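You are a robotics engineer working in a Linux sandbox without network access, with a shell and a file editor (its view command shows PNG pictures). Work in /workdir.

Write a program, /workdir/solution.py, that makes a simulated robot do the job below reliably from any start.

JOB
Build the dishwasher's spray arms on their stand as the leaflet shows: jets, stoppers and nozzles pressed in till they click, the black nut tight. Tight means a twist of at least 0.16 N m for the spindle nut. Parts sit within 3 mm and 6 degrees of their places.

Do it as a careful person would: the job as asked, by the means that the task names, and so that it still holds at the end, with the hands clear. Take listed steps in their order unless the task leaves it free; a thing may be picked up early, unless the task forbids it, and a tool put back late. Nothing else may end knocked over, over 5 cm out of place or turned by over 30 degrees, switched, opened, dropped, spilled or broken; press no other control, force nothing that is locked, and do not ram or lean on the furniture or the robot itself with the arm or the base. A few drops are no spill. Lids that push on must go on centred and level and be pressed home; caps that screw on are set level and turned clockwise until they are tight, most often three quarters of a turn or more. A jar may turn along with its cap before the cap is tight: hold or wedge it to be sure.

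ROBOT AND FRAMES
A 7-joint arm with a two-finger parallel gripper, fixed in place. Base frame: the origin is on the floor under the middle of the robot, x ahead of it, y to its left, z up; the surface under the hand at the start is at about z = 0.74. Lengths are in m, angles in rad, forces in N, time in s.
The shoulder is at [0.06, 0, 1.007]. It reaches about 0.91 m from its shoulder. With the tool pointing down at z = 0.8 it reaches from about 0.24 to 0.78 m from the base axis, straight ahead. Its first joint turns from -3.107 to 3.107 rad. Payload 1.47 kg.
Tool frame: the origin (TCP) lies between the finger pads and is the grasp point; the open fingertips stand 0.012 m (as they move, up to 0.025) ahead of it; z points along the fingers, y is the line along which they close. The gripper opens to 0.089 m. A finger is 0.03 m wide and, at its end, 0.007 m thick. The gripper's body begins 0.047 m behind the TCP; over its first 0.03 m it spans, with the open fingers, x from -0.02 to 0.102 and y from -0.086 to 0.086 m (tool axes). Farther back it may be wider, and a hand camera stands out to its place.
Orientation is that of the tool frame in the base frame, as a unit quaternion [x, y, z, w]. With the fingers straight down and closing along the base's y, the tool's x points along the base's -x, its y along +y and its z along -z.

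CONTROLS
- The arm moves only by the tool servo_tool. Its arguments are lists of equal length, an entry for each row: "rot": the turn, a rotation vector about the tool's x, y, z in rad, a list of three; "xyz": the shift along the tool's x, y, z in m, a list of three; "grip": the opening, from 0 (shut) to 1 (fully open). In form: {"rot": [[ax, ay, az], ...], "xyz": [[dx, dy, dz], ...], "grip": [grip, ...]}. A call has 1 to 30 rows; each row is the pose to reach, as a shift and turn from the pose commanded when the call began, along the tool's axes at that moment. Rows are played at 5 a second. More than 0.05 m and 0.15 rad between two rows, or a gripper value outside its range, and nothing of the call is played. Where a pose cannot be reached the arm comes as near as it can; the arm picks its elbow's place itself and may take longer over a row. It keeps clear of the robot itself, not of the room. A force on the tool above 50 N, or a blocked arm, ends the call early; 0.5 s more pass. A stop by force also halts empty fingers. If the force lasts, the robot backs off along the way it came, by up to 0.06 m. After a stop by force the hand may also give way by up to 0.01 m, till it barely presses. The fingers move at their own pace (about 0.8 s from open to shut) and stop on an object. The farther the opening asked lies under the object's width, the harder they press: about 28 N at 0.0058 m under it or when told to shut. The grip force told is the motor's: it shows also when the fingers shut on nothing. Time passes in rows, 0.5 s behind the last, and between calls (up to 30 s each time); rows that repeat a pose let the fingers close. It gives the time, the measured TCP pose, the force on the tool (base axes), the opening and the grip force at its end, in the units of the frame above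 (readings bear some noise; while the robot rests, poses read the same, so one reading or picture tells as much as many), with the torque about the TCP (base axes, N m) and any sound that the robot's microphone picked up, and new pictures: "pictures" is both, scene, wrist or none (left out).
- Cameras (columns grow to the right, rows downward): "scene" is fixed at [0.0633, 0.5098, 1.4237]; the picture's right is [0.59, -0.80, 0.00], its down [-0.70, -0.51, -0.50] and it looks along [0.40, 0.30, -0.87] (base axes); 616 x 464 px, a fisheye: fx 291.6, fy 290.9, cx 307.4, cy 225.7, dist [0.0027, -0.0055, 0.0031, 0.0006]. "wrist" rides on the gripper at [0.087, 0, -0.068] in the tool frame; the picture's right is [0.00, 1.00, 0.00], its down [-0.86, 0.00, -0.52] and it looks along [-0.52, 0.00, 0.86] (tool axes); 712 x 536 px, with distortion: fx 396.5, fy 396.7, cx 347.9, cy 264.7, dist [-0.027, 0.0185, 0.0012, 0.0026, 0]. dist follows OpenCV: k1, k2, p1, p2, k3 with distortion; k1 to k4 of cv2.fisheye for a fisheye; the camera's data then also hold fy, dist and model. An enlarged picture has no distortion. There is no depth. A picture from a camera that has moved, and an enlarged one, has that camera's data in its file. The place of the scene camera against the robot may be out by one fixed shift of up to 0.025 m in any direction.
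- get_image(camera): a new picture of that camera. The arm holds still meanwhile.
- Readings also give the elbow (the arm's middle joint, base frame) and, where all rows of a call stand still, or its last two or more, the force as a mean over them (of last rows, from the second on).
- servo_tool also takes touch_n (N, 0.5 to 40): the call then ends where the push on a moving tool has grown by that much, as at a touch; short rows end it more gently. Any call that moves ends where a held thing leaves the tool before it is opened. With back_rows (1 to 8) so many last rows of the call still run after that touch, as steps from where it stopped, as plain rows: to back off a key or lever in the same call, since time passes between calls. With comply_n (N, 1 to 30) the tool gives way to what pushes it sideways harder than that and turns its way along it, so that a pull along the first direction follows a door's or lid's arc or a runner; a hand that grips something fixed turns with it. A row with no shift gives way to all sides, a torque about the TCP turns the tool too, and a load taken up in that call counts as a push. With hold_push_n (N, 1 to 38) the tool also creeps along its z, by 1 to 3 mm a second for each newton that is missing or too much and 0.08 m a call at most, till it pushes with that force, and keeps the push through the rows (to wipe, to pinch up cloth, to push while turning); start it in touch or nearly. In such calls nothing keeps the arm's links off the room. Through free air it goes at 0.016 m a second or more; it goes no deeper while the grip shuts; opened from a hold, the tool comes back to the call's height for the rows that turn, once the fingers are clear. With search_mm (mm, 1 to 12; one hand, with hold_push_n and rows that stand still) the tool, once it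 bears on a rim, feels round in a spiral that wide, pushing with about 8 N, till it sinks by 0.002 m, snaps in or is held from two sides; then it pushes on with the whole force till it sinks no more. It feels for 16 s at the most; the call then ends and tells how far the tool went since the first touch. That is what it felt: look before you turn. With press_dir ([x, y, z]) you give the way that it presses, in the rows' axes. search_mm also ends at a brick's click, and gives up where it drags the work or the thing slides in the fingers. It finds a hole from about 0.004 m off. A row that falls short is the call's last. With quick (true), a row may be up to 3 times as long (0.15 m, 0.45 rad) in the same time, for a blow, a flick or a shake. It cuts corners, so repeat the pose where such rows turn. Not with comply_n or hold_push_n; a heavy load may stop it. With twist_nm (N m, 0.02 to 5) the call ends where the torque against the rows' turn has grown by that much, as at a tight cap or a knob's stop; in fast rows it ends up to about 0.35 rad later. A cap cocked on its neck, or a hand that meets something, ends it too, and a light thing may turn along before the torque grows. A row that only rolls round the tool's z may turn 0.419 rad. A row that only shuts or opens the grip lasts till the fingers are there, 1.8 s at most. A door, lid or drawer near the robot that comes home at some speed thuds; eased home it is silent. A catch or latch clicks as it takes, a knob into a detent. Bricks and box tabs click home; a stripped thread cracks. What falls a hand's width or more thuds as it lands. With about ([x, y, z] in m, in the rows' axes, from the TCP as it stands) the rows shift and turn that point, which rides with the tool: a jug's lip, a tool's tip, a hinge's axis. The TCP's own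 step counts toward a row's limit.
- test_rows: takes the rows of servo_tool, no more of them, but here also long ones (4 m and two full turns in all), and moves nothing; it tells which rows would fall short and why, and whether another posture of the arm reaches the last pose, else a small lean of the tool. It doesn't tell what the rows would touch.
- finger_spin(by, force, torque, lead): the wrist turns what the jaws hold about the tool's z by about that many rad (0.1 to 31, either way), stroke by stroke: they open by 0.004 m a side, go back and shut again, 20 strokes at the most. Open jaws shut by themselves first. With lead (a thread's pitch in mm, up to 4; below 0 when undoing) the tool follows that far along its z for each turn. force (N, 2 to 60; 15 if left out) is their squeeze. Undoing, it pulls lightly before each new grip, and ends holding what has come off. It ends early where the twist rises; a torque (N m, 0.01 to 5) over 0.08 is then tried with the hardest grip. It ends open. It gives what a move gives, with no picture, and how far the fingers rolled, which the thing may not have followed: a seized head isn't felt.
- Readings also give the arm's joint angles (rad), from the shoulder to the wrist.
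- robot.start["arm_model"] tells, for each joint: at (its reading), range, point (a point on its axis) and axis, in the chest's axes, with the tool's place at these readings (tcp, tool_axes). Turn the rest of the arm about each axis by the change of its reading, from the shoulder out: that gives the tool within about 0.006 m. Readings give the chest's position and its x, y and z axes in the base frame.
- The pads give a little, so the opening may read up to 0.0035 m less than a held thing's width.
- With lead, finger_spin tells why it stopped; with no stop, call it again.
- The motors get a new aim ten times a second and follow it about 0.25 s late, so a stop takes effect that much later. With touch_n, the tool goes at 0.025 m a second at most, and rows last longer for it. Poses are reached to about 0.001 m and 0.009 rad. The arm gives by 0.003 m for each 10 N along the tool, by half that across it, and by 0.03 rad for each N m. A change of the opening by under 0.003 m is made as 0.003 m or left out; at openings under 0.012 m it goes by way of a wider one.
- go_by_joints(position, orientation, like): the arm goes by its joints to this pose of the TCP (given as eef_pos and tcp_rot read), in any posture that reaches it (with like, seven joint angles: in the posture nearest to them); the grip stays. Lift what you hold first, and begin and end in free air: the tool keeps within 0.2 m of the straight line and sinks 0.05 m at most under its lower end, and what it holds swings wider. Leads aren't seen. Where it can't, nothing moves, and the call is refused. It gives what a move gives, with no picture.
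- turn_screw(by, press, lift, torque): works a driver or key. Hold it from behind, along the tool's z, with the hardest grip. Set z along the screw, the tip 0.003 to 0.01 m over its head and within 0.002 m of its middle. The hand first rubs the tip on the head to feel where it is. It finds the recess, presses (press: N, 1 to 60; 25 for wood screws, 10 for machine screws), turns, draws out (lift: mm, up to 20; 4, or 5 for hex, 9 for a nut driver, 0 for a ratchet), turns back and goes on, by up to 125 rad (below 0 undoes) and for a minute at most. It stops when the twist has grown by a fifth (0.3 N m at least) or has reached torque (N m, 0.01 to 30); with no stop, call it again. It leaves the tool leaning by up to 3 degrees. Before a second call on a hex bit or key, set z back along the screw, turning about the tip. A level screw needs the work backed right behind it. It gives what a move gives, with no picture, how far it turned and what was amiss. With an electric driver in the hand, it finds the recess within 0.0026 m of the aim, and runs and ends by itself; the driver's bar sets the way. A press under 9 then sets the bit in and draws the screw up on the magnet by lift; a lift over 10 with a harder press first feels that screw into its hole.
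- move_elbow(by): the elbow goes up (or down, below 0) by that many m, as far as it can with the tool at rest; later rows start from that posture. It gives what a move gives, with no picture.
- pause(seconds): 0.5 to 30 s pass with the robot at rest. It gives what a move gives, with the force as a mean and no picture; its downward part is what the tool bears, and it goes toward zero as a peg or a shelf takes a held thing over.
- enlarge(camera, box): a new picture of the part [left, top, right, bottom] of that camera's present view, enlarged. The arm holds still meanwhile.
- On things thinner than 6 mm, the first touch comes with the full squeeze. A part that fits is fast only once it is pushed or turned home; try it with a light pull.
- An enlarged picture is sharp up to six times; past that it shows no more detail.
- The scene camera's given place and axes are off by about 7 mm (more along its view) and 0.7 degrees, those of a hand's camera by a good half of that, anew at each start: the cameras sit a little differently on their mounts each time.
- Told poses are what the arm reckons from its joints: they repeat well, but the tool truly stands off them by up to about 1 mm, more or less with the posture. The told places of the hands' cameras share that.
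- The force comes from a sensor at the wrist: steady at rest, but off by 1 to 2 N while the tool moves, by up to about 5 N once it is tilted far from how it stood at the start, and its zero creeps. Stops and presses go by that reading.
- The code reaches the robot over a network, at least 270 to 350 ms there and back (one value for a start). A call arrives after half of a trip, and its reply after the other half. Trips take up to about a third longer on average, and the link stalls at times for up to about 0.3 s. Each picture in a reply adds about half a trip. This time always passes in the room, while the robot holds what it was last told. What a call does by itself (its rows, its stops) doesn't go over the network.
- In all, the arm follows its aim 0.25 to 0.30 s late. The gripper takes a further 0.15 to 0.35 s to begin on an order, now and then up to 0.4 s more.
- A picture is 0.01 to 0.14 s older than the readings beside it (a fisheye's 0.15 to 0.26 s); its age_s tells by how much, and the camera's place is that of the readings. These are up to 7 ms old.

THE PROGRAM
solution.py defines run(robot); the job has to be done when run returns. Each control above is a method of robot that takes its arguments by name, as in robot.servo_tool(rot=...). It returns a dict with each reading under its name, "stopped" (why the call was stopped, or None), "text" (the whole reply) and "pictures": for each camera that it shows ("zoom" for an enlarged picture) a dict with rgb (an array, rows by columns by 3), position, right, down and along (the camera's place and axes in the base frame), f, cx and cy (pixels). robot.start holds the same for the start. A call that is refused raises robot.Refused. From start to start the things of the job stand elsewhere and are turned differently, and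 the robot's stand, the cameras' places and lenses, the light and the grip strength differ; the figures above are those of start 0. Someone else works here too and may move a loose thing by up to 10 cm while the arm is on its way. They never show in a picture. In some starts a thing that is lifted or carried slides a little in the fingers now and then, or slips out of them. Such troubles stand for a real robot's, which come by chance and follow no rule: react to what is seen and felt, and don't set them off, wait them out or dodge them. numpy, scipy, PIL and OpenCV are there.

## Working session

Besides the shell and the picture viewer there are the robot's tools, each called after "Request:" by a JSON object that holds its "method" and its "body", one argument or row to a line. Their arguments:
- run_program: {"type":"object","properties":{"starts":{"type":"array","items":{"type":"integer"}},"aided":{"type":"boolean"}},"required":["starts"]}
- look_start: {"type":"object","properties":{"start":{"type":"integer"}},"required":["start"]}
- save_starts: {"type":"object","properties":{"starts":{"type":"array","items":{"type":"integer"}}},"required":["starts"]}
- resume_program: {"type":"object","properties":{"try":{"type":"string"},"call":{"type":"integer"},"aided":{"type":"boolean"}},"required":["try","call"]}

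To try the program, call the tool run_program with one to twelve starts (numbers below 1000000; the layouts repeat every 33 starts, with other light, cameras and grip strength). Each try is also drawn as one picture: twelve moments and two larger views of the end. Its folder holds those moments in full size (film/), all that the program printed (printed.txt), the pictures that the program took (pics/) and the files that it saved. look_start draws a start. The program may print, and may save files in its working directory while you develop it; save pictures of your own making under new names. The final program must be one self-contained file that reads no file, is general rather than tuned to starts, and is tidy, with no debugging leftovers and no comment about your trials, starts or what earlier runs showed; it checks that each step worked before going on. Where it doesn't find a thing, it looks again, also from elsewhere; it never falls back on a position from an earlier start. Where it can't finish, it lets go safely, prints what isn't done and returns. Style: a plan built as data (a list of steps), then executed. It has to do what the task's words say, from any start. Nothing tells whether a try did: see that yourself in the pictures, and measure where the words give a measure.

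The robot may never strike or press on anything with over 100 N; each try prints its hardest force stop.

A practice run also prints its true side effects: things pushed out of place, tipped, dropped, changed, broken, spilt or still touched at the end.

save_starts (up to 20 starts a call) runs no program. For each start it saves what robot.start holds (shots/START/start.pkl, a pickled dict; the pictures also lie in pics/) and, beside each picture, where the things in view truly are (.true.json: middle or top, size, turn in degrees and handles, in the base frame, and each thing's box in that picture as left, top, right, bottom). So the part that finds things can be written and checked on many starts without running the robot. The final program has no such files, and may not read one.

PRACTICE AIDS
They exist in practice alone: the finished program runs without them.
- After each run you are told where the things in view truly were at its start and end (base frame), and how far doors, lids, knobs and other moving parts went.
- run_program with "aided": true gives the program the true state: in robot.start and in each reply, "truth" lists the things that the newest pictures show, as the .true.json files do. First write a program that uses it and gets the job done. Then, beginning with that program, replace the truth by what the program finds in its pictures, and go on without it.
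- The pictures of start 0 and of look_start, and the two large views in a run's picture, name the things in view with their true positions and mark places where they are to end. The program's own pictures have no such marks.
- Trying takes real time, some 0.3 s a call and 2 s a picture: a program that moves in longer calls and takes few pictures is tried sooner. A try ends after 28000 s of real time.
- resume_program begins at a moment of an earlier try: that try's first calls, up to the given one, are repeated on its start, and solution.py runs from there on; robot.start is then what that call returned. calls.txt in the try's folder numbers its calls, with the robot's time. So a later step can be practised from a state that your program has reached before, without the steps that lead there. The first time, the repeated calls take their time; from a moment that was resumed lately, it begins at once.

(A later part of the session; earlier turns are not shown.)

```bash
sed -n 1050,1600p /workdir/solution.py
```

```text
    shut = finger_points(width)
    return np.r_[finger_points(opening), shut[np.abs(shut[:, 1]) < width / 2 + 0.001]]


@lru_cache(maxsize=None)
def body_points(opening):
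    """Points on the rest of the hand and on its camera, in the tool's frame."""
    tip, y = fingertip(opening), opening / 2
    links = np.r_[box_points((-0.012, 0.012), (y, y + 0.03), (tip - 0.075, tip - 0.056), 0.012),
                  box_points((-0.008, 0.008), (0.05, 0.058 + 0.32 * opening), (-0.1, tip - 0.068), 0.012)]
    return np.r_[mirrored(links),
                 box_points((-0.021, 0.027), (-0.053, 0.053), (-0.077, -0.046), 0.012),
                 box_points((-0.027, 0.027), (-0.053, 0.053), (-0.15, -0.077), 0.012),
                 box_points((-0.057, -0.033), (-0.03, 0.03), (-0.135, -0.087), 0.012),
                 box_points((0.075, 0.112), (-0.016, 0.016), (-0.1, -0.058), 0.016),
                 box_points((-0.05, 0.05), (-0.04, 0.04), (-0.25, -0.15), 0.025)]


def hand_points(opening):
    opening = round(opening, 3)
    return np.r_[finger_points(opening)[::5], body_points(opening)]


def off_mast(points, gap):
    return np.linalg.norm(points[:, :2] - MAST, axis=1).min() > gap


class Arm:
    """The arm's kinematics, from the model that the robot tells."""

    def __init__(self, start):
        model, chest = start["arm_model"], np.array(start["chest axes"]).T
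        origin = np.array(start["chest position"]) - TABLE_HEIGHT * UP
        self.zero, self.limits = np.array(model["at"]), np.array(model["range"])
        self.points = np.array(model["point"]) @ chest.T + origin
        self.axes = np.array([unit(chest @ axis) for axis in model["axis"]])
        self.cross = np.array([np.cross(np.eye(3), axis) for axis in self.axes])
        self.cross2 = self.cross @ self.cross
        self.tcp = chest @ model["tcp"] + origin
        self.tool = Rotation.from_matrix(chest @ np.array(model["tool_axes"]).T).as_matrix()
        self.shoulder = self.points[0]

    def pose(self, q):
        """The TCP, the tool's axes, and each joint's place and axis."""
        change = (q - self.zero)[:, None, None]
        turns = np.eye(3) + np.sin(change) * self.cross + (1 - np.cos(change)) * self.cross2
        axes, shift = np.eye(3), np.zeros(3)
        joints, spins = np.empty((7, 3)), np.empty((7, 3))
        for i in range(7):
            joints[i], spins[i] = axes @ self.points[i] + shift, axes @ self.axes[i]
            axes = axes @ turns[i]
            shift = joints[i] - axes @ self.points[i]
        return axes @ self.tcp + shift, axes @ self.tool, joints, spins

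    def solve(self, place, axes, seed, margin=0.1):
        """Joint angles for a pose, reached from the seed with the elbow kept as it is, or None."""
        q = np.array(seed, float)
        for count in range(50):
            tcp, tool, joints, spins = self.pose(q)
            error = np.append(place - tcp, 0.3 * cv2.Rodrigues(axes @ tool.T)[0])
            (a, b, c), (x, y, z) = spins.T, (tcp - joints).T
            jacobian = np.array([b * z - c * y, c * x - a * z, a * y - b * x, 0.3 * a, 0.3 * b, 0.3 * c])
            inverse = jacobian.T @ np.linalg.inv(jacobian @ jacobian.T + 1e-4 * np.eye(6))
            pull = (seed[2] - q[2]) * np.eye(7)[2] * (count < 35)
            step = pull + inverse @ (error - jacobian @ pull)
            size = np.abs(step).max()
            q = np.clip(q + step * min(1.0, 0.4 / max(size, 1e-9)),
                        self.limits[:, 0] + margin, self.limits[:, 1] - margin)
            if size < 2e-3:
                break
        return q if np.linalg.norm(error) < 1e-3 else None

    def postures(self, place, axes):
        """The postures in which the arm reaches a pose with some reach to spare."""
        wrist = place - 0.247 * axes[:, 2] - self.shoulder
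        if np.linalg.norm(wrist) > 0.72:
            return
        azimuth = bearing(wrist)
        roll = wrap(azimuth - bearing(np.cross(UP, axes[:, 1])))
        if axes[2, 2] < -0.55:
            swivel = np.clip(2.5 * (azimuth - 1.55), 0.0, 0.8)      # takes the elbow away from the mast
            seeds = [(azimuth - 0.8 * swivel, pitch, swivel, elbow, 0, bend, roll)
                     for pitch, elbow, bend in ((0.0, 1.7, 1.2), (0.0, 2.5, 0.2), (-0.4, 2.7, -0.3))]
        else:
            side = np.sign(roll)
            seeds = [(azimuth - 0.8 * side * swivel, 0.5, side * swivel, 2.3, -side * 1.7, 1.2, side * 2.6)
                     for swivel in (0.0, 0.6)]
        found = []
        for seed in seeds:
            q = self.solve(place, axes, seed)
            if q is None or any(np.abs(q - other).max() < 0.3 for other in found):
                continue
            found.append(q)
            if self.follows(q, place + 0.012 * level(azimuth), axes) is not None:
                yield q

    def follows(self, q, place, axes):
        """The posture at a pose nearby, if the arm gets there without much ado."""
        near = self.solve(place, axes, q, 0.05)
        return near if near is not None and np.abs(near - q).max() < 0.5 else None

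    def links_clear(self, q, obstacles, margin=0.022):
        tcp, tool, joints, _ = self.pose(q)
        flange = tcp - 0.247 * tool[:, 2]
        line = np.r_[np.linspace(joints[3], joints[5], 8), np.linspace(joints[5], flange, 3)]
        hand = np.linspace(flange, tcp, 4)
        return (obstacles.clears(line, 0.07) and self.off_own_body(hand, joints)
                and off_mast(np.linspace(self.shoulder, joints[3], 6), 0.115 + margin)
                and off_mast(np.r_[line, hand], 0.085 + margin))

    def off_own_body(self, points, joints):
        body = np.r_[np.linspace(self.shoulder - 0.3 * UP, self.shoulder, 5),
                     np.linspace(self.shoulder, joints[3], 5)]
        return np.linalg.norm(points[:, None] - body, axis=2).min() > 0.14

    def clear(self, q, points, obstacles, margin):
        tcp, tool = self.pose(q)[:2]
        return obstacles.clears(tcp + points @ tool.T, margin) and self.links_clear(q, obstacles, margin)

    def moved(self, q, place):
        """The posture with the tool at another place, turned as it is, or None."""
        return self.solve(place, self.pose(q)[1], q, 0.04)

    def raised(self, q, lift):
        return self.moved(q, self.pose(q)[0] + lift * UP)

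    def plain_routes(self, start, goal):
        """Lists of postures to go by between two: none, or higher ones."""
        yield []
        for lift in (0.05, 0.1, 0.18):
            ends = [self.raised(start, lift), self.raised(goal, lift)]
            middle = self.raised((start + goal) / 2, lift)
            yield from ([middle], ends[:1], ends[1:], ends, [ends[0], middle, ends[1]])

    def random_routes(self, start, goal):
        chance = np.random.default_rng(1)
        for _ in range(150):
            middle = (start + goal) / 2 + chance.normal(0, [0.3, 0.3, 0.1, 0.4, 0.5, 0.5, 0.5])
            middle = np.clip(middle, self.limits[:, 0] + 0.1, self.limits[:, 1] - 0.1)
            yield [middle] if chance.random() < 0.5 else [self.raised(start, 0.08), middle, self.raised(goal, 0.08)]

    def ways(self, start, goal, points, obstacles, preferred=()):
        """Lists of postures that lead to the goal, clear of the obstacles."""
        margin = next((m for m in (0.03, 0.02, 0.012, 0.006) if
                       all(self.clear(q, points, obstacles, m + 0.002) for q in (start, goal))), 0.003)

        def free(a, b):
            count = 2 + int(np.abs(b - a).max() / 0.03)
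            shares = np.random.default_rng(0).permutation(np.linspace(0, 1, count)[1:-1])
            return all(self.clear(a + share * (b - a), points, obstacles, margin) for share in shares)

        for route in chain(preferred, self.plain_routes(start, goal), self.random_routes(start, goal)):
            way = [start, *route, goal]
            if all(q is not None for q in route) and all(free(a, b) for a, b in zip(way, way[1:])):
                yield [q for a, b in zip(way, way[1:]) for q in self.legs(a, b)]

    def legs(self, a, b):
        """A move by the joints, cut into legs on which the tool keeps near a straight line."""
        track = np.array([self.pose(a + share * (b - a))[0] for share in np.linspace(0, 1, 7)])
        bulge = np.linalg.norm(track - np.linspace(track[0], track[-1], 7), axis=1).max()
        sag = min(track[0, 2], track[-1, 2]) - track[:, 2].min()
        if bulge < 0.1 and sag < 0.025 and np.abs(b - a).max() < 1.7:
            return [b]
        return self.legs(a, (a + b) / 2) + self.legs((a + b) / 2, b)


# ---------------------------------------------------------------------------------------------
# Choosing grips and poses
# ---------------------------------------------------------------------------------------------

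HOVER = 0.06
SHOULDER_GAP = 0.003            # how much of a peg's head stays below the pads
ARM_GRIP_OFFSET = {WASH_ARM: 0.04, RINSE_ARM: 0.035}
ALLOWANCES = ((0.005, 0.002, 0.003), (0.003, 0.0015, 0.003), (0.002, 0.0005, 0.0018))   # play, margin, bite
READY, EASY, AWKWARD, BY_STEM = range(4)    # ranks of holds; a part is fitted straight from a ready one
TIP_OVER = 0.57                 # a part is tipped over by going from this lean to the opposite one


@dataclass
class Reach:
    """A pose of the tool, and the posture from which it is approached."""
    place: np.ndarray
    axes: np.ndarray
    posture: np.ndarray


@dataclass
class Hold:
    """A way to take a part: `point` on it is to lie `shift` along the pads from their middle."""
    heading: float
    width: float
    point: np.ndarray
    shift: float = 0.0
    lean: float = 0.0
    roll: float = 0.0
    rank: int = EASY


@dataclass
class Grip(Reach):
    hold: Hold
    opening: float


@dataclass
class Landing(Reach):
    outcome: Thing              # how the part will lie


def bite(point, opening):
    """How deep a point in the tool's frame lies within the pads' outline."""
    x = abs(point[0]) - (PAD_HALF_WIDTH - PAD_CORNER)
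    z = point[2] - (fingertip(opening) - PAD_CORNER)
    return PAD_CORNER - np.hypot(max(x, 0), max(z, 0)) - min(max(x, z), 0)


def is_toppled(part):
    """Pegs are gripped lying and the other parts standing."""
    return isinstance(part.kind, Round) and part.lying != bool(part.kind.stem)


def surface(thing):
    """Points on a thing, for keeping it clear while it is carried."""
    kind = thing.kind
    if isinstance(kind, Round):
        return np.concatenate(shells(kind, thing.centre, thing.axis))[::2]
    local = grid(span(-kind.length / 2, kind.length / 2, 0.015), [-kind.width / 2, kind.width / 2],
                 [-kind.height / 2])
    return thing.centre + local @ np.array([thing.axis, thing.across, UP])


class Planner:
    """Finds poses that the arm can reach without touching anything."""

    def __init__(self, arm, bench):
        self.arm, self.bench = arm, bench

    def outward(self, place):
        return bearing(place - self.arm.shoulder)

    def headings(self, place, step=0.35):
        """All headings, those that leave the wrist least twisted first."""
        twists = sorted(np.arange(-8 * 0.35, 8.1 * 0.35, step), key=abs)
        return [self.outward(place) + twist for twist in twists]

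    def reaches(self, place, axes, opening, obstacles, approach=HOVER * UP):
        """The ways to bring the hand to a pose from `place + approach`."""
        if obstacles.clears(place + body_points(round(opening, 3)) @ axes.T, 0.004):
            for q in self.arm.postures(place, axes):
                before = self.arm.follows(q, place + approach, axes)
                if before is not None and all(self.arm.links_clear(end, obstacles) for end in (q, before)):
                    yield Reach(place, axes, before)

    def viewpoints(self, target, height, twists=(0.0, 0.5, -0.5)):
        """Poses from which the camera looks down on a place, from as nearly above as can be."""
        obstacles, heading = self.bench.obstacles(), self.outward(target)
        distance = apart(target, self.arm.shoulder)
        for back, up, twist in product((0.0, 0.05, 0.1, 0.16, 0.24), (0.0, 0.05), twists):
            camera = at_height(target, height + up) + (max(distance - back, 0.34) - distance) * level(heading)
            lean = CAMERA_DOWN + 0.7 * np.arctan2(back, height)
            axes = tool_axes(heading + twist, lean)
            place = camera - axes @ CAMERA_PLACE
            if obstacles.clears(place + hand_points(FULL_OPENING) @ axes.T, 0.025):
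                yield from self.reaches(place, axes, FULL_OPENING, obstacles, 0 * UP)

    def side_views(self, arm):
        """Poses from which the camera sees a side of an arm aslant."""
        obstacles = self.bench.obstacles()
        twists = (0.0, 0.5, -0.5, 1.0, -1.0, 1.4, -1.4)
        for twist, height, side in product(twists, (0.22, 0.28), (arm.across, -arm.across)):
            axes = tool_axes(bearing(-side) + twist, CAMERA_DOWN + 0.6 * np.cos(twist) - 0.2)
            place = arm.centre + height * (UP + 0.7 * side) - axes @ CAMERA_PLACE
            if obstacles.clears(place + hand_points(FULL_OPENING) @ axes.T, 0.025):
                yield from self.reaches(place, axes, FULL_OPENING, obstacles, 0 * UP)

    def holds(self, part):
        """The ways to take a part, the best first."""
        kind, direction = part.kind, bearing(part.axis)
        if isinstance(kind, Slab):
            for roll, extra, side in product((0.0, 0.08, -0.08, 0.16, -0.16), (0.0, 0.008, 0.016), (0, np.pi)):
                yield Hold(direction + side, kind.width, part.centre, -ARM_GRIP_OFFSET[kind] - extra,
                           roll=roll, rank=READY)
            return
        if part.lying:
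            plain = [Hold(direction + side, 2 * kind.radius, part.centre + 0.002 * part.axis) for side in (0, np.pi)]
        else:
            plain = [Hold(heading, 2 * kind.radius, part.centre + 0.2 * kind.length * UP)
                     for heading in self.headings(part.centre)]
        awkward, by_stem = plain, []
        if part.lying and kind.stem:
            edge = part.centre + (kind.stem_length + SHOULDER_GAP - kind.length / 2) * part.axis
            for roll in (0.0, 0.08, -0.08):
                yield Hold(direction, 2 * kind.radius, edge, -PAD_HALF_WIDTH, -kind.grip_lean, roll, READY)
            awkward, by_stem = ([replace(hold, point=part.centre + along * part.axis) for hold in plain]
                                for along in (0.007, -0.007))
            plain += [Hold(direction + side, kind.length, part.centre) for side in (np.pi / 2, -np.pi / 2)]
            awkward += plain
        elif is_toppled(part):
            for lean, shift, hold in product((-TIP_OVER, TIP_OVER), (0.0, 0.003, -0.003), plain):
                yield replace(hold, lean=lean, shift=shift)
        else:
            yield from (replace(hold, rank=READY) for hold in plain)
        leans = (0.3, -0.3, 0.55, -0.55, 0.8, 0.95)
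        poses = [(0.0, 0.0), (0.0, 0.009), (0.0, -0.009)] + [(lean, -0.01 * np.sign(lean)) for lean in leans]
        skews = (0.0, 0.3, -0.3, 0.45, -0.45, 0.6, -0.6) if part.lying else (0.0,)
        usual = (0.0,), skews[:3], poses
        strained = (0.0, 0.16, -0.16), skews, poses + list(product((0.0, *leans), (0.012, -0.012)))
        for rank, ways, holds in ((EASY, usual, plain), (AWKWARD, strained, awkward), (BY_STEM, strained, by_stem)):
            for roll, skew, (lean, shift), hold in product(*ways, holds):
                yield Hold(hold.heading + skew, hold.width + 0.012 * abs(skew), hold.point, shift, lean, roll, rank)

    def grip(self, part, hold, obstacles, play, margin, least_bite):
        """The grip that gives a hold, with the fingers as low as they can go, or None."""
        axes, opening = tool_axes(hold.heading, hold.lean, hold.roll), round(hold.width + 2 * play, 3)
        place = hold.point - axes @ [hold.shift, 0.0, fingertip(opening) - PAD_CORNER]
        lift = obstacles.depth(place + closing_points(opening, round(hold.width, 3)) @ axes.T, margin)
        place = place + (lift + (0.003 if part.kind is NUT else 0.001)) * UP
        local = axes.T @ (hold.point - place)
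        place = place + local[1] * axes[:, 1] * [1, 1, 0]
        if hold.rank == READY:
            firm = fingertip(opening) - local[2] > (0.0027 if part.lying or part.kind is RING else 0.006)
        else:
            firm = bite(local, opening) > least_bite
        reach = next(self.reaches(place, axes, opening, obstacles), None) if firm else None
        return reach and Grip(**vars(reach), hold=hold, opening=opening)

    def grips(self, part, stacked=None, worst=BY_STEM):
        """The grips on a part, the best first, now or once `stacked` parts are on the spindle."""
        obstacles = self.bench.obstacles([part], stacked)
        for rank, holds in groupby(self.holds(part), lambda hold: hold.rank):
            if rank > worst:
                return
            for allowance, hold in product(ALLOWANCES, holds):
                grip = self.grip(part, hold, obstacles, *allowance)
                if grip is not None:
                    yield grip

    def has_grip(self, part, stacked=None, worst=BY_STEM):
        return any(self.grips(part, stacked, worst))

    def is_handy(self, part, stacked=None):
        return not self.way_out(part, stacked).any() and self.has_grip(part, stacked, EASY)

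    def freeing_swing(self, part):
        """How far the rinse arm has to be turned for the fingers to get well at a part."""
        if self.bench.on_spindle(RINSE_ARM) and apart(part.centre, self.bench.stand.centre) < 0.2:
            for is_free, swing in product((Planner.is_handy, Planner.has_grip), (0.0, 0.9, -0.9, 1.4, -1.4)):
                if is_free(Planner(self.arm, self.bench.swung(swing)), part):
                    return swing
        return 0.0

    def way_out(self, part, stacked=None):
        """The least level shift that brings a part out from under the spray arms."""
        above = Obstacles([row for row in self.bench.built_blocks(stacked) if row[-1] > part.centre[2] + 0.01])
        shifts = (size * aside for size in span(0.0, 0.04, 0.003) for aside in circle(UP, 16))
        return next((shift for shift in shifts if above.depth(surface(part) + shift, 0.002) < 0.01), 0 * UP)

    def carrying_routes(self, start, goal, centre):
        """Routes for a held part, first those that keep it low and well in from the table's edge."""
        arm, bench, leeway = self.arm, self.bench, self.bench.leeway()
        here, there = arm.pose(start)[0], arm.pose(goal)[0]
        routes = list(arm.plain_routes(start, goal))
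        for share, inward, height in product((0.3, 0.65, 1.0), (0.0, 0.05, 0.1, 0.16), (0.1, 0.14, 0.18, 0.23)):
            place = at_height(here + share * (there - here) + inward * bench.stand.across, height)
            turning = [arm.moved(q, place) for q in np.linspace(start, goal, 4)]
            routes += [turning, turning[1:], turning[:3], turning[1:3]]

        def risk(route):
            way = [start, *route, goal]
            poses = [arm.pose(q) for a, b in zip(way, way[1:])
                     for q in np.linspace(a, b, 2 + int(np.linalg.norm(b - a) / 0.2))]
            track = np.array([tcp + tool @ centre for tcp, tool, *_ in poses])
            return np.exp(-bench.chart.patch.read(leeway, track) / (0.04 + 0.33 * np.abs(track[:, 2]))).sum()

        return sorted((route for route in routes if all(q is not None for q in route)), key=risk)

    def free_spots(self, near):
        """Places in easy reach that stay clear of the work; first those near, roomy and far from the edge."""
        bench = self.bench
        spots = at_height(self.arm.shoulder, 0.0) + grid(span(-0.66, 0.66, 0.02), span(-0.66, 0.66, 0.02), [0.0])
        radius = np.hypot(*(spots - self.arm.shoulder)[:, :2].T)
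        spots = spots[(radius > 0.32) & (radius < 0.66)]
        room = bench.obstacles(stacked=len(STACK)).distances(spots).min(1)
        leeway = bench.chart.patch.read(bench.leeway(), spots)
        cost = np.hypot(*(spots - near)[:, :2].T) - 8 * np.minimum(room, 0.06) - 4 * np.minimum(leeway, 0.14)
        return (spots[i] for i in np.argsort(cost) if room[i] > 0.028 and leeway[i] > 0.05)

    def slides(self, part, grip):
        """Straight shifts that take a gripped part along the table to a free spot."""
        obstacles = self.bench.obstacles()
        points = np.r_[grip.place + hand_points(grip.opening) @ grip.axes.T, surface(part)] + 0.002 * UP
        for spot in islice(self.free_spots(part.centre), 60 * (self.bench.support(part.centre) == 0)):
            shift = (spot - part.centre) * [1, 1, 0]
            way = span(0.0, 1.0, 0.005 / max(np.linalg.norm(shift), 0.005))[1:, None] * shift
            if all(obstacles.depth(points + step, 0.002) < 0 for step in way) and any(
                    np.abs(reach.posture - grip.posture).max() < 1.2
                    for reach in self.reaches(grip.place + shift, grip.axes, grip.opening, obstacles)):
                yield shift

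    def landings(self, part, grip):
        """Poses in which to put a held part down so that it can be gripped for fitting."""
        kind, obstacles = part.kind, self.bench.obstacles()
        if isinstance(kind, Slab):      # an arm goes back where it lay
            yield Landing(grip.place, grip.axes, grip.posture, part)
            return
        tipped = abs(grip.hold.lean) == TIP_OVER
        lean = -grip.hold.lean if tipped else grip.hold.lean
        held = (surface(part) - grip.place) @ grip.axes
        centre, axis = grip.axes.T @ (part.centre - grip.place), grip.axes.T @ part.axis
        for spot in islice(self.free_spots(part.centre), 60):
            for heading in self.headings(spot, 0.7):
                axes = tool_axes(heading, lean, grip.hold.roll)
                fingers = finger_points(grip.opening) @ axes.T
                place = at_height(spot - axes @ centre, -min((held @ axes.T)[:, 2].min(), fingers[:, 2].min() - 0.0008))
                pointing = axes @ axis
                pointing = level(bearing(pointing)) if abs(pointing[2]) < 0.7 else UP
                outcomes = [resting(kind, spot, side * pointing, 0.0) for side in ((1, -1) if tipped else (1,))]
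                if not obstacles.clears(place + fingers + 0.004 * UP, 0.003):
                    continue
                reach = next(self.reaches(place, axes, grip.opening, obstacles), None)
                if reach and all(self.has_grip(p, len(STACK), EASY if is_toppled(p) else READY) for p in outcomes):
                    yield Landing(**vars(reach), outcome=outcomes[0])

    def from_above(self, point, headings, opening=0.0, hover=HOVER):
        """Poses with the fingertips straight down at a point."""
        obstacles = self.bench.obstacles()
        for heading in sorted(headings, key=lambda heading: abs(wrap(heading - self.outward(point)))):
            yield from self.reaches(point + fingertip(opening) * UP, tool_axes(heading), opening, obstacles, hover * UP)

    def lowest_over_spindle(self, kind):
        """How low the TCP may go with a part on the spindle, which passes between the fingers."""
        return 0.0 if isinstance(kind, Slab) else SPINDLE_TOP - 0.038

    def spindle_poses(self, kind, foot, seat):
        """Poses that hold a part on its seat; `foot` is the foot of its bore in the tool's frame."""
        bench = self.bench
        headings = self.headings(bench.stand.centre)
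        if isinstance(kind, Slab):
            along = bearing(bench.stand.axis if kind is WASH_ARM else bench.stand.across)
            headings = sorted((along, along + np.pi), key=lambda heading: abs(wrap(heading - headings[0])))
        for heading in headings:
            axes = tool_axes(heading)
            place = at_height(bench.stand.centre, seat) - axes @ foot
            hover = place + (SPINDLE_TOP + 0.025 - seat) * UP
            place[2] = max(place[2], self.lowest_over_spindle(kind))
            yield from self.reaches(place, axes, 0.05, bench.obstacles(), hover - place)

    def peg_poses(self, arm_kind, distance, tip, lean, peg):
        """Poses that hold a peg upright and home in a hole; `tip` is its tip in the tool's frame."""
        bench, found = self.bench, []
        hole, obstacles = bench.hole(arm_kind, distance), bench.obstacles()
        opening = round(2 * peg.radius + 0.006, 3)
        square = bearing(bench.arm_on_stand(arm_kind).across)
        for side, skew in product((0, np.pi), span(-1.1, 1.1, 0.1)):
            heading = square + side + skew
            axes = tool_axes(heading, lean)
            place = hole - peg.stem_length * UP - axes @ tip
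            give = (0.012 if arm_kind is RINSE_ARM else 0.002) * UP
            if (obstacles.depth(place + finger_points(opening) @ axes.T, 0.002) > 0.003
                    or not obstacles.clears(place - give + body_points(opening) @ axes.T, 0.003)):
                continue
            for reach in self.reaches(place, axes, opening, obstacles, 0.04 * UP):
                spare = np.min(np.abs(self.arm.limits - reach.posture[:, None]))
                found.append((abs(skew) + 0.5 * abs(reach.posture[2]) - 5 * min(spare, 0.25), reach))
        return [reach for _, reach in sorted(found, key=lambda entry: entry[0])]


# ---------------------------------------------------------------------------------------------
# Moving and looking
# ---------------------------------------------------------------------------------------------

GIVE = 0.0003                   # how far the arm gives for each newton
CARRY_STEP = 0.02               # how far a held part is carried in one row


@dataclass
class Held:
    """A part in the fingers.  Its middle, axis and surface are in the tool's frame."""
    part: Thing                 # as it lay
    grip: Grip
    centre: np.ndarray
    axis: np.ndarray
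    points: np.ndarray

    @property
    def half(self):
        """From the middle to the top."""
        return self.axis * thickness(self.part.kind) / 2

    @property
    def foot(self):
        return self.centre - self.half

    @property
    def upright_lean(self):
        """The lean of the tool at which the part stands upright."""
        return np.arctan2(self.axis[0], -self.axis[2])


class Hand:
    """The robot's controls, in terms of places and of the tool's axes."""

    def __init__(self, robot, arm):
        self.robot, self.arm, self.optics = robot, arm, Optics()
        self.lens = robot.start["pictures"]["wrist"]
        self.asked, self.held = FULL_OPENING, None
        self.clicks = 0             # catches heard to take, less those heard to let go
        self.read(robot.start)
        self.aim, self.aim_axes = self.place, self.axes
        self.zero_loads()

    @property
    def origin(self):
        return self.optics.table_height * UP

    @property
    def push(self):
        """The force on the tool, less the one that it had in free air."""
        return self.force - self.rest_force

    @property
    def foot(self):
        """Where the held part's foot is."""
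        return self.place + self.axes @ self.held.foot

    def zero_loads(self):
        self.rest_force, self.rest_torque = self.force, self.torque

    def read(self, reply):
        self.place = np.array(reply["eef_pos"]) - self.origin
        self.axes = Rotation.from_quat(reply["tcp_rot"]).as_matrix()
        self.joints, self.opening = np.array(reply["joint angles"]), reply["opening"]
        self.force, self.torque = np.array(reply["wrist_force"]), np.array(reply["torque"])
        self.stopped = reply.get("stopped") or ""
        heard = str(reply.get("heard", ""))
        self.clicks += heard.count("snap") + heard.count("click") - heard.count("pop")

    def take_note(self, reply, may_stop=False):
        """Reads a move's reply.  Returns whether the move ended early, as it may."""
        self.read(reply)
        if self.stopped:
            self.aim, self.aim_axes = self.place - GIVE * self.push * UP, self.axes
        if self.held is not None and (self.opening < 0.004 or "left the tool" in self.stopped):
            self.held = None
            raise Mishap("the part slipped out of the fingers")
        if self.stopped and (not may_stop or "limit" in self.stopped or "blocked" in self.stopped):
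            raise Mishap(self.stopped)
        return bool(self.stopped)

    def play(self, poses, may_stop, **feeling):
        """Leads the tool through poses, five a second.  Returns whether that ended early, as it may."""
```

```bash
sed -n 1600,2000p /workdir/solution.py
```

```text
        """Leads the tool through poses, five a second.  Returns whether that ended early, as it may."""
        reply = self.robot.servo_tool(rot=[rotvec(self.aim_axes.T @ axes).tolist() for _, axes in poses],
                                      xyz=[((place - self.aim) @ self.aim_axes).tolist() for place, _ in poses],
                                      grip=[self.asked / FULL_OPENING] * len(poses), **feeling)
        self.aim, self.aim_axes = poses[-1]
        return self.take_note(reply, may_stop)

    def move(self, place=None, axes=None, opening=None, step=0.03, rest=0, sway=0.0, **feeling):
        """A straight move, which may end in a small level circle of radius `sway`.

        Returns whether what `feeling` asks for ended it early.
        """
        place = self.aim if place is None else place
        axes = self.aim_axes if axes is None else axes
        self.asked = self.asked if opening is None else min(opening, FULL_OPENING)
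        shift, spin = place - self.aim, rotvec(self.aim_axes.T @ axes)
        count = np.ceil(max(np.linalg.norm(shift) / step, np.linalg.norm(spin) / 0.14, 1))
        after = [(place + sway * aside, axes) for aside in circle(UP, 7) if sway] + [(place, axes)] * rest
        way = [(self.aim + share * shift, self.aim_axes @ turn(share * spin))
               for share in np.linspace(0, 1, int(min(count, 30 - len(after))) + 1)[1:]]
        return self.play(way + after, bool(feeling), **feeling)

    def shift(self, by, **options):
        return self.move(self.aim + by, **options)

    def open_to(self, opening):
        self.held = None
        if abs(opening - self.asked) > 0.001:
            self.move(opening=opening)

    def tare(self):
        self.move(rest=2)
        self.zero_loads()

    def spin(self, **options):
        """Turns what is in the jaws stroke by stroke.  Returns whether the twist ended it."""
        self.held = None
        self.take_note(self.robot.finger_spin(**options), True)
        self.aim, self.aim_axes, self.asked = self.place, self.axes, self.opening
        return bool(self.stopped)

    def go(self, posture, obstacles, routes=()):
        """Goes to a posture by the joints, round the obstacles.  Returns whether there was a way."""
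        points = hand_points(self.opening)
        if self.held is not None:
            points = np.r_[points, self.held.points]
        for skipped in range(4):
            way = next(islice(self.arm.ways(self.joints, posture, points, obstacles, routes), skipped, None), None)
            if way is None:
                break
            if all((self.held is None and self.go_by_joints(q)) or self.glide(q) for q in way):
                return True
        return False

    def go_by_joints(self, posture):
        place, axes = self.arm.pose(posture)[:2]
        try:
            reply = self.robot.go_by_joints(position=(place + self.origin).tolist(), like=posture.tolist(),
                                            orientation=Rotation.from_matrix(axes).as_quat().tolist())
        except self.robot.Refused:
            return False
        self.aim, self.aim_axes = place, axes
        self.take_note(reply)
        self.zero_loads()
        return True

    def glide(self, posture):
        """Goes the joints' way gently, led by the tool.  Returns whether the tool got there."""
        stages = np.linspace(self.joints, posture, 2 + int(np.abs(posture - self.joints).max() / 0.7))
        for start, end in zip(stages, stages[1:]):
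            (here, facing), (there, axes) = self.arm.pose(start)[:2], self.arm.pose(end)[:2]
            count = max(np.linalg.norm(there - here) / CARRY_STEP, np.linalg.norm(rotvec(facing.T @ axes)) / 0.11)
            poses = [self.arm.pose(q)[:2] for q in np.linspace(start, end, min(int(count), 29) + 2)[1:]]
            fell_short = self.play(poses, True)
            if fell_short or np.abs(self.joints - end).max() > 0.35:
                if not self.go_by_joints(end) and fell_short:
                    return False
        self.zero_loads()
        return True

    def picture(self):
        return View(self.robot.get_image(camera="wrist")["pictures"]["wrist"], self.optics, self.opening)

    def zoom(self, point, half):
        """An enlarged picture that reaches about `half` round a point."""
        ray = CAMERA_AXES.T @ (self.axes.T @ (point - self.place) - CAMERA_PLACE)
        size = np.array(self.lens["rgb"].shape[1::-1])
        reach = np.minimum(self.lens["f"] * half / ray[2] * size / size[1], size / 2)
        middle = self.lens["f"] * ray[:2] / ray[2] + [self.lens["cx"], self.lens["cy"]]
        middle = np.clip(middle, reach, size - reach)
        box = [int(edge) for edge in (*(middle - reach), *(middle + reach))]
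        return View(self.robot.enlarge(camera="wrist", box=box)["pictures"]["zoom"], self.optics, self.opening)


# ---------------------------------------------------------------------------------------------
# Fetching parts
# ---------------------------------------------------------------------------------------------

SURVEY_HEIGHT, LOOK_HEIGHT = 0.42, 0.26
SURVEY = ((-0.25, -0.12), (-0.33, 0.08), (0.0, 0.08), (0.33, 0.08), (0.25, -0.12))
WIDER_SURVEY = ((0.55, -0.15), (0.6, 0.1), (0.35, 0.3), (0.15, 0.0), (0.0, -0.2), (-0.15, 0.0),
                (-0.35, 0.3), (-0.6, 0.1), (-0.55, -0.15))


class Fetcher:
    """Finds the parts, and takes them up in a grip from which they can be fitted."""

    def __init__(self, robot):
        self.arm = Arm(robot.start)
        self.hand, self.bench = Hand(robot, self.arm), Bench(self.arm.shoulder)
        self.planner = Planner(self.arm, self.bench)
        self.tried = []             # the places where a part has been gone for

    def travel(self, reaches, what):
        """Goes to the first of the poses that there is a way to."""
        hand = self.hand
        for reach in islice(reaches, 5):
            routes = self.planner.carrying_routes(hand.joints, reach.posture, hand.held.centre) if hand.held else []
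            if hand.go(reach.posture, self.bench.obstacles(), routes):
                return reach
        raise Mishap(f"there is no way to {what}")

    def look(self, target, height):
        self.travel(self.planner.viewpoints(target, height), "a point of view")
        self.hand.open_to(FULL_OPENING)
        return self.hand.picture()

    def views_of(self, targets, height):
        """Views of those targets that can be looked at."""
        for target in targets:
            try:
                yield self.look(target, height)
            except Mishap:
                self.hand.shift(0.02 * UP)

    def look_round(self, spots):
        """Views of spots that are given along and across the stand."""
        stand = self.bench.stand
        return list(self.views_of(stand.centre + np.array(spots) @ [stand.axis, stand.across], SURVEY_HEIGHT))

    def find_stand(self):
        hand, shoulder, views = self.hand, self.arm.shoulder, []
        heading = self.planner.outward(hand.place)
        headings = heading - np.copysign(0.55, heading) * np.array([0, 1, -1, 2, -2, 3, 4])
        for view in self.views_of([shoulder + 0.47 * level(angle) for angle in headings], 0.46):
            views.append(view)
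            hand.optics.table_tint = table_tint(views)
            stand, score = Chart(views, shoulder, 0.9).locate(PLATE)
            if score > 0.7:
                break
        else:
            raise Mishap("the stand isn't to be seen")
        if stand.across @ (stand.centre - shoulder) < 0:
            stand.axis = -stand.axis
        self.bench.stand = stand
        views += self.look_round(SURVEY)
        hand.optics.table_tint, hand.optics.mount = table_tint(views), find_mount(views)
        self.bench.read_survey(views)
        self.measure_stand()

    def measure_stand(self):
        """The plate's direction and, from several sides, the place of the spindle."""
        hand, bench, sightings = self.hand, self.bench, []
        view = self.look(bench.stand.centre, 0.3)
        near, _ = Chart([view], bench.stand.centre, 0.25, cell=0.002).refine(bench.stand)
        stand = measure_stand(view, near)
        top = at_height(stand.centre, BOSS_TOP)
        for side in (0, 1, -1):
            if side:
                self.travel(self.planner.viewpoints(top, 0.3, side * np.array([1.5, 1.2, 0.9])), "a point of view")
            view = hand.zoom(top, 0.04)
            boss = find_rim(view, top, BOSS_RADIUS, 0.01, 0.0004)
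            if boss is None:
                raise Mishap("the stand's spindle isn't to be seen")
            sightings.append((view, boss))
        bench.stand = Thing(PLATE, at_height(square_mount(hand.optics, sightings), PLATE.height / 2), stand.axis)

    def see_rinse_arm(self):
        """Measures which way the rinse arm points; it turns freely on the spindle."""
        arm = self.bench.arm_on_stand(RINSE_ARM)
        axis = measure_rinse_arm(self.look(arm.centre, 0.38), arm)
        if axis is None:
            raise Mishap("the rinse arm isn't to be seen")
        self.bench.rinse_axis = axis
        return replace(arm, axis=axis)

    def turn_rinse_arm(self, direction, tolerance):
        """Turns the rinse arm the shorter way till it lies along a direction."""
        hand, bench = self.hand, self.bench
        for count in range(7):
            arm = self.see_rinse_arm()
            axis = arm.axis
            off = wrap(2 * (bearing(direction) - bearing(axis))) / 2
            if abs(off) < tolerance + 0.004 * count:
                return
            ends = [at_height(arm.centre + side * np.mean(RINSE_ARM.holes) * axis, RINSE_SEAT + 0.004)
                    for side in (-1, 1)]
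            reach = self.travel((reach for end in ends for reach in self.planner.from_above(
                end, [bearing(axis), bearing(-axis)], 0.04)), "the rinse arm")
            hand.open_to(0.04)
            hand.move(reach.place, step=0.015)
            hand.open_to(RINSE_ARM.width + 0.0015)
            for angle in np.linspace(0, np.clip(off + 0.006 * np.sign(off), -0.45, 0.45), 4)[1:]:
                swing = turn(angle * UP)
                hand.move(arm.centre + swing @ (reach.place - arm.centre), swing @ reach.axes, step=0.003)
            bench.rinse_axis = swing @ axis
            hand.open_to(0.04)
            hand.shift(HOVER * UP, step=0.015)
        raise Mishap("the rinse arm doesn't stay as it is turned")

    def square_rinse_arm(self, tolerance=0.1):
        self.turn_rinse_arm(self.bench.stand.across, tolerance)

    def survey(self, wanted=None):
        """Looks over the whole table, and farther round if a wanted kind of part doesn't show."""
        if self.bench.on_spindle(RINSE_ARM):
            self.see_rinse_arm()
        views = self.look_round(SURVEY)
        self.bench.read_survey(views)
        if wanted is not None and not self.bench.loose(wanted):
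            self.bench.read_survey(views + self.look_round(WIDER_SURVEY))

    def find(self, kind):
        """The loose part of a kind that is easiest to take."""
        if not self.bench.loose(kind):
            self.survey(kind)
        parts = self.bench.loose(kind)
        if not parts:
            raise Mishap(f"no {kind.name} is to be seen")
        return self.choose(parts, lambda part: not self.planner.has_grip(part, worst=READY))

    def choose(self, parts, is_hard):
        """Of the parts least often gone for, an easy one near the stand."""
        part = min(parts, key=lambda part: (self.tries(part), is_hard(part),
                                            apart(part.centre, self.bench.stand.centre)))
        self.tried.append(part.centre)
        return part

    def tries(self, part):
        return sum(apart(part.centre, place) < 0.012 for place in self.tried)

    def review(self, part):
        """The part and its neighbours as they lie now, from above."""
        bench = self.bench
        view = self.look(part.centre, 0.36 if isinstance(part.kind, Slab) else LOOK_HEIGHT)
        if bench.slab_moved(view):
            raise Mishap("things have been moved")
        bench.note_parts(view, 0.22)
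        if isinstance(part.kind, Slab):
            bench.slabs[part.kind] = Chart([view], part.centre, 0.25, cell=0.002).refine(part)[0]
        now = min(bench.loose(part.kind), key=lambda other: apart(other.centre, part.centre), default=None)
        if now is None or apart(now.centre, part.centre) > 0.12:
            raise Mishap(f"the {part.kind.name} isn't where it was")
        if isinstance(now.kind, Round):
            self.refit(now, None)
        return now

    def refit(self, part, axes):
        """Measures the part in an enlarged picture, if it shows; it may rest along any of the axes."""
        bench, kind = self.bench, part.kind
        view = self.hand.zoom(part.centre, 0.04)
        if isinstance(kind, Round):
            hidden = bench.lookalikes(kind)
            if share_shown(view, part, hidden) < 0.65:
                return
            fitted, score = fit_part(view, kind, part.centre, bench.support(part.centre), hidden, axes)
            if score < 0.55:
                raise Mishap(f"the {kind.name} isn't where it was")
            part.centre, part.axis, part.seen_from = fitted.centre, fitted.axis, fitted.seen_from
        if isinstance(kind, Slab) or not (kind.stem or part.lying):
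            half = thickness(kind) / 2 * UP
            top = find_rim(view, part.centre + half, kind.face, 0.012 if isinstance(kind, Slab) else 0.004)
            if top is not None:
                part.centre = top - half
            elif isinstance(kind, Slab):
                raise Mishap(f"the {kind.name} isn't where it was")

    def hover_over(self, part):
        """Brings the open fingers over the part.  Returns the grip that they are set for."""
        hand = self.hand
        for _ in range(3):
            first = next(self.planner.grips(part), None)
            if first is None:
                break
            hand.open_to(first.opening)
            came_by = self.travel(self.planner.grips(part), f"the {part.kind.name}")
            self.refit(part, [part.axis])
            for grip in islice(self.planner.grips(part), 12):
                if (grip.hold.rank <= came_by.hold.rank and np.abs(grip.posture - came_by.posture).max() < 0.3
                        and np.linalg.norm(rotvec(grip.axes.T @ came_by.axes)) < 0.3):
                    hand.move(grip.place + HOVER * UP, grip.axes, grip.opening)
                    return grip
        raise Mishap(f"the fingers find no room at the {part.kind.name}")

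    def go_down(self, grip):
        """Lowers the open fingers, feeling to both sides for a way past what they touch."""
        hand = self.hand
        for aside in (0.0, 0.0015, -0.0015, 0.003, -0.003):
            place = grip.place + aside * grip.axes[:, 1] * [1, 1, 0]
            if aside:
                hand.move(at_height(place, hand.aim[2]))
            if not hand.move(place, touch_n=4):
                return
            low_enough = hand.place[2] < place[2] + 0.0015
            hand.move(at_height(hand.aim, hand.place[2] + (0.001 if low_enough else 0.004)))
            if low_enough:
                return
        raise Mishap("the fingers met something")

    def grasp(self, part):
        """Shuts the fingers on a part.  Returns the grip."""
        hand, kind = self.hand, part.kind
        grip = self.hover_over(part)
        self.go_down(grip)
        hand.move(opening=0.0)
        if hand.opening < 0.004 or (grip.hold.rank == READY and not -0.004 < hand.opening - grip.hold.width < 0.003):
            hand.open_to(grip.opening)
            raise Mishap(f"the fingers missed the {kind.name}")
        place, in_plane = at_height(grip.place, hand.aim[2]), np.array([1, 0, 1])
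        axis = UP if isinstance(kind, Slab) else part.axis
        hand.held = Held(part, grip, (part.centre - place) @ grip.axes * in_plane,
                         unit(axis @ grip.axes * in_plane + [1e-9, 0, 0]), (surface(part) - place) @ grip.axes)
        self.bench.remove(part)
        return grip

    def lift(self):
        hand, held, place = self.hand, self.hand.held, self.hand.aim
        out = self.planner.way_out(held.part)
        if (out.any() and hand.shift(out + 0.003 * UP, touch_n=15)) or hand.shift(HOVER * UP, touch_n=15):
            hand.move(place, step=0.005)
            hand.open_to(held.grip.opening)
            raise Mishap(f"the {held.part.kind.name} catches on something")

    def release(self, outcome):
        """Opens the fingers and takes them away from a part that is to lie as `outcome`."""
        hand = self.hand
        hand.open_to(max(hand.held.grip.opening, hand.opening + 0.008))
        self.bench.add(outcome)
        hand.shift(HOVER * UP, step=0.015)
        return outcome

    def put_down(self):
        """Lays the held part on a free spot, where it is easy to take."""
        hand, held = self.hand, self.hand.held
        landing = self.travel(self.planner.landings(held.part, held.grip), "a free spot")
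        hand.move(landing.place + 0.02 * UP)
        hand.move(landing.place - 0.001 * UP, touch_n=2.5)
        hand.move(at_height(hand.aim, hand.place[2] + 0.0005))
        return self.release(landing.outcome)

    def put_away(self):
        """Brings the part just grasped to a free spot; in an awkward grip, along the table if it can be."""
        hand, held = self.hand, self.hand.held
        shift = next(self.planner.slides(held.part, held.grip), None) if held.grip.hold.rank > EASY else None
        if shift is None:
            self.lift()
            return self.put_down()
        hand.shift(0.001 * UP)
        hand.shift(shift, touch_n=10)
        return self.release(replace(held.part, centre=hand.place + hand.axes @ held.centre))

    def make_room(self, part):
        """Puts away the nearest neighbour of a part that the fingers can't get at."""
        others = [other for other in self.bench.parts
                  if other is not part and apart(other.centre, part.centre) < 0.08]
        for other in sorted(others, key=lambda other: apart(other.centre, part.centre)):
            if self.planner.has_grip(other):
                self.grasp(other)
                self.put_away()
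                return

    def right_arm(self, kind):
        """If an arm has fallen on its side, pushes it over so that its holes face up."""
        hand, arm = self.hand, self.find(kind)
        arm, _ = Chart([self.look(arm.centre, 0.36)], arm.centre, 0.25, cell=0.002).refine(arm)
        top = at_height(arm.centre, kind.height)
        if find_rim(hand.zoom(top, 0.04), top, kind.face, 0.012, 0.0003, least_score=0.6) is not None:
            return
        self.travel(self.planner.side_views(arm), "a point of view")
        facing = side_facing(hand.zoom(arm.centre, 0.075), arm)
        if facing is None:
            return
        beside = at_height(arm.centre, 2 * kind.hub - 0.007) + 0.028 * facing
        headings = bearing(facing) + np.array([np.pi, -np.pi]) / 2
        reach = self.travel(self.planner.from_above(beside, headings), f"the {kind.name}")
        hand.open_to(0.0)
        if not hand.move(reach.place, touch_n=4):
            hand.shift(-0.04 * facing, step=0.004, touch_n=10)
        hand.shift(HOVER * UP)
        self.survey()

    def uncover(self, part):
        """Brings out a part that the rinse arm is in the way of.  Returns the part as it lies then."""
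        swing = self.planner.freeing_swing(part)
        if swing:
            self.turn_rinse_arm(self.bench.swung(swing).rinse_axis, 0.06)
            self.grasp(self.review(part))
            part = self.put_away()
            self.square_rinse_arm()
        return part
```

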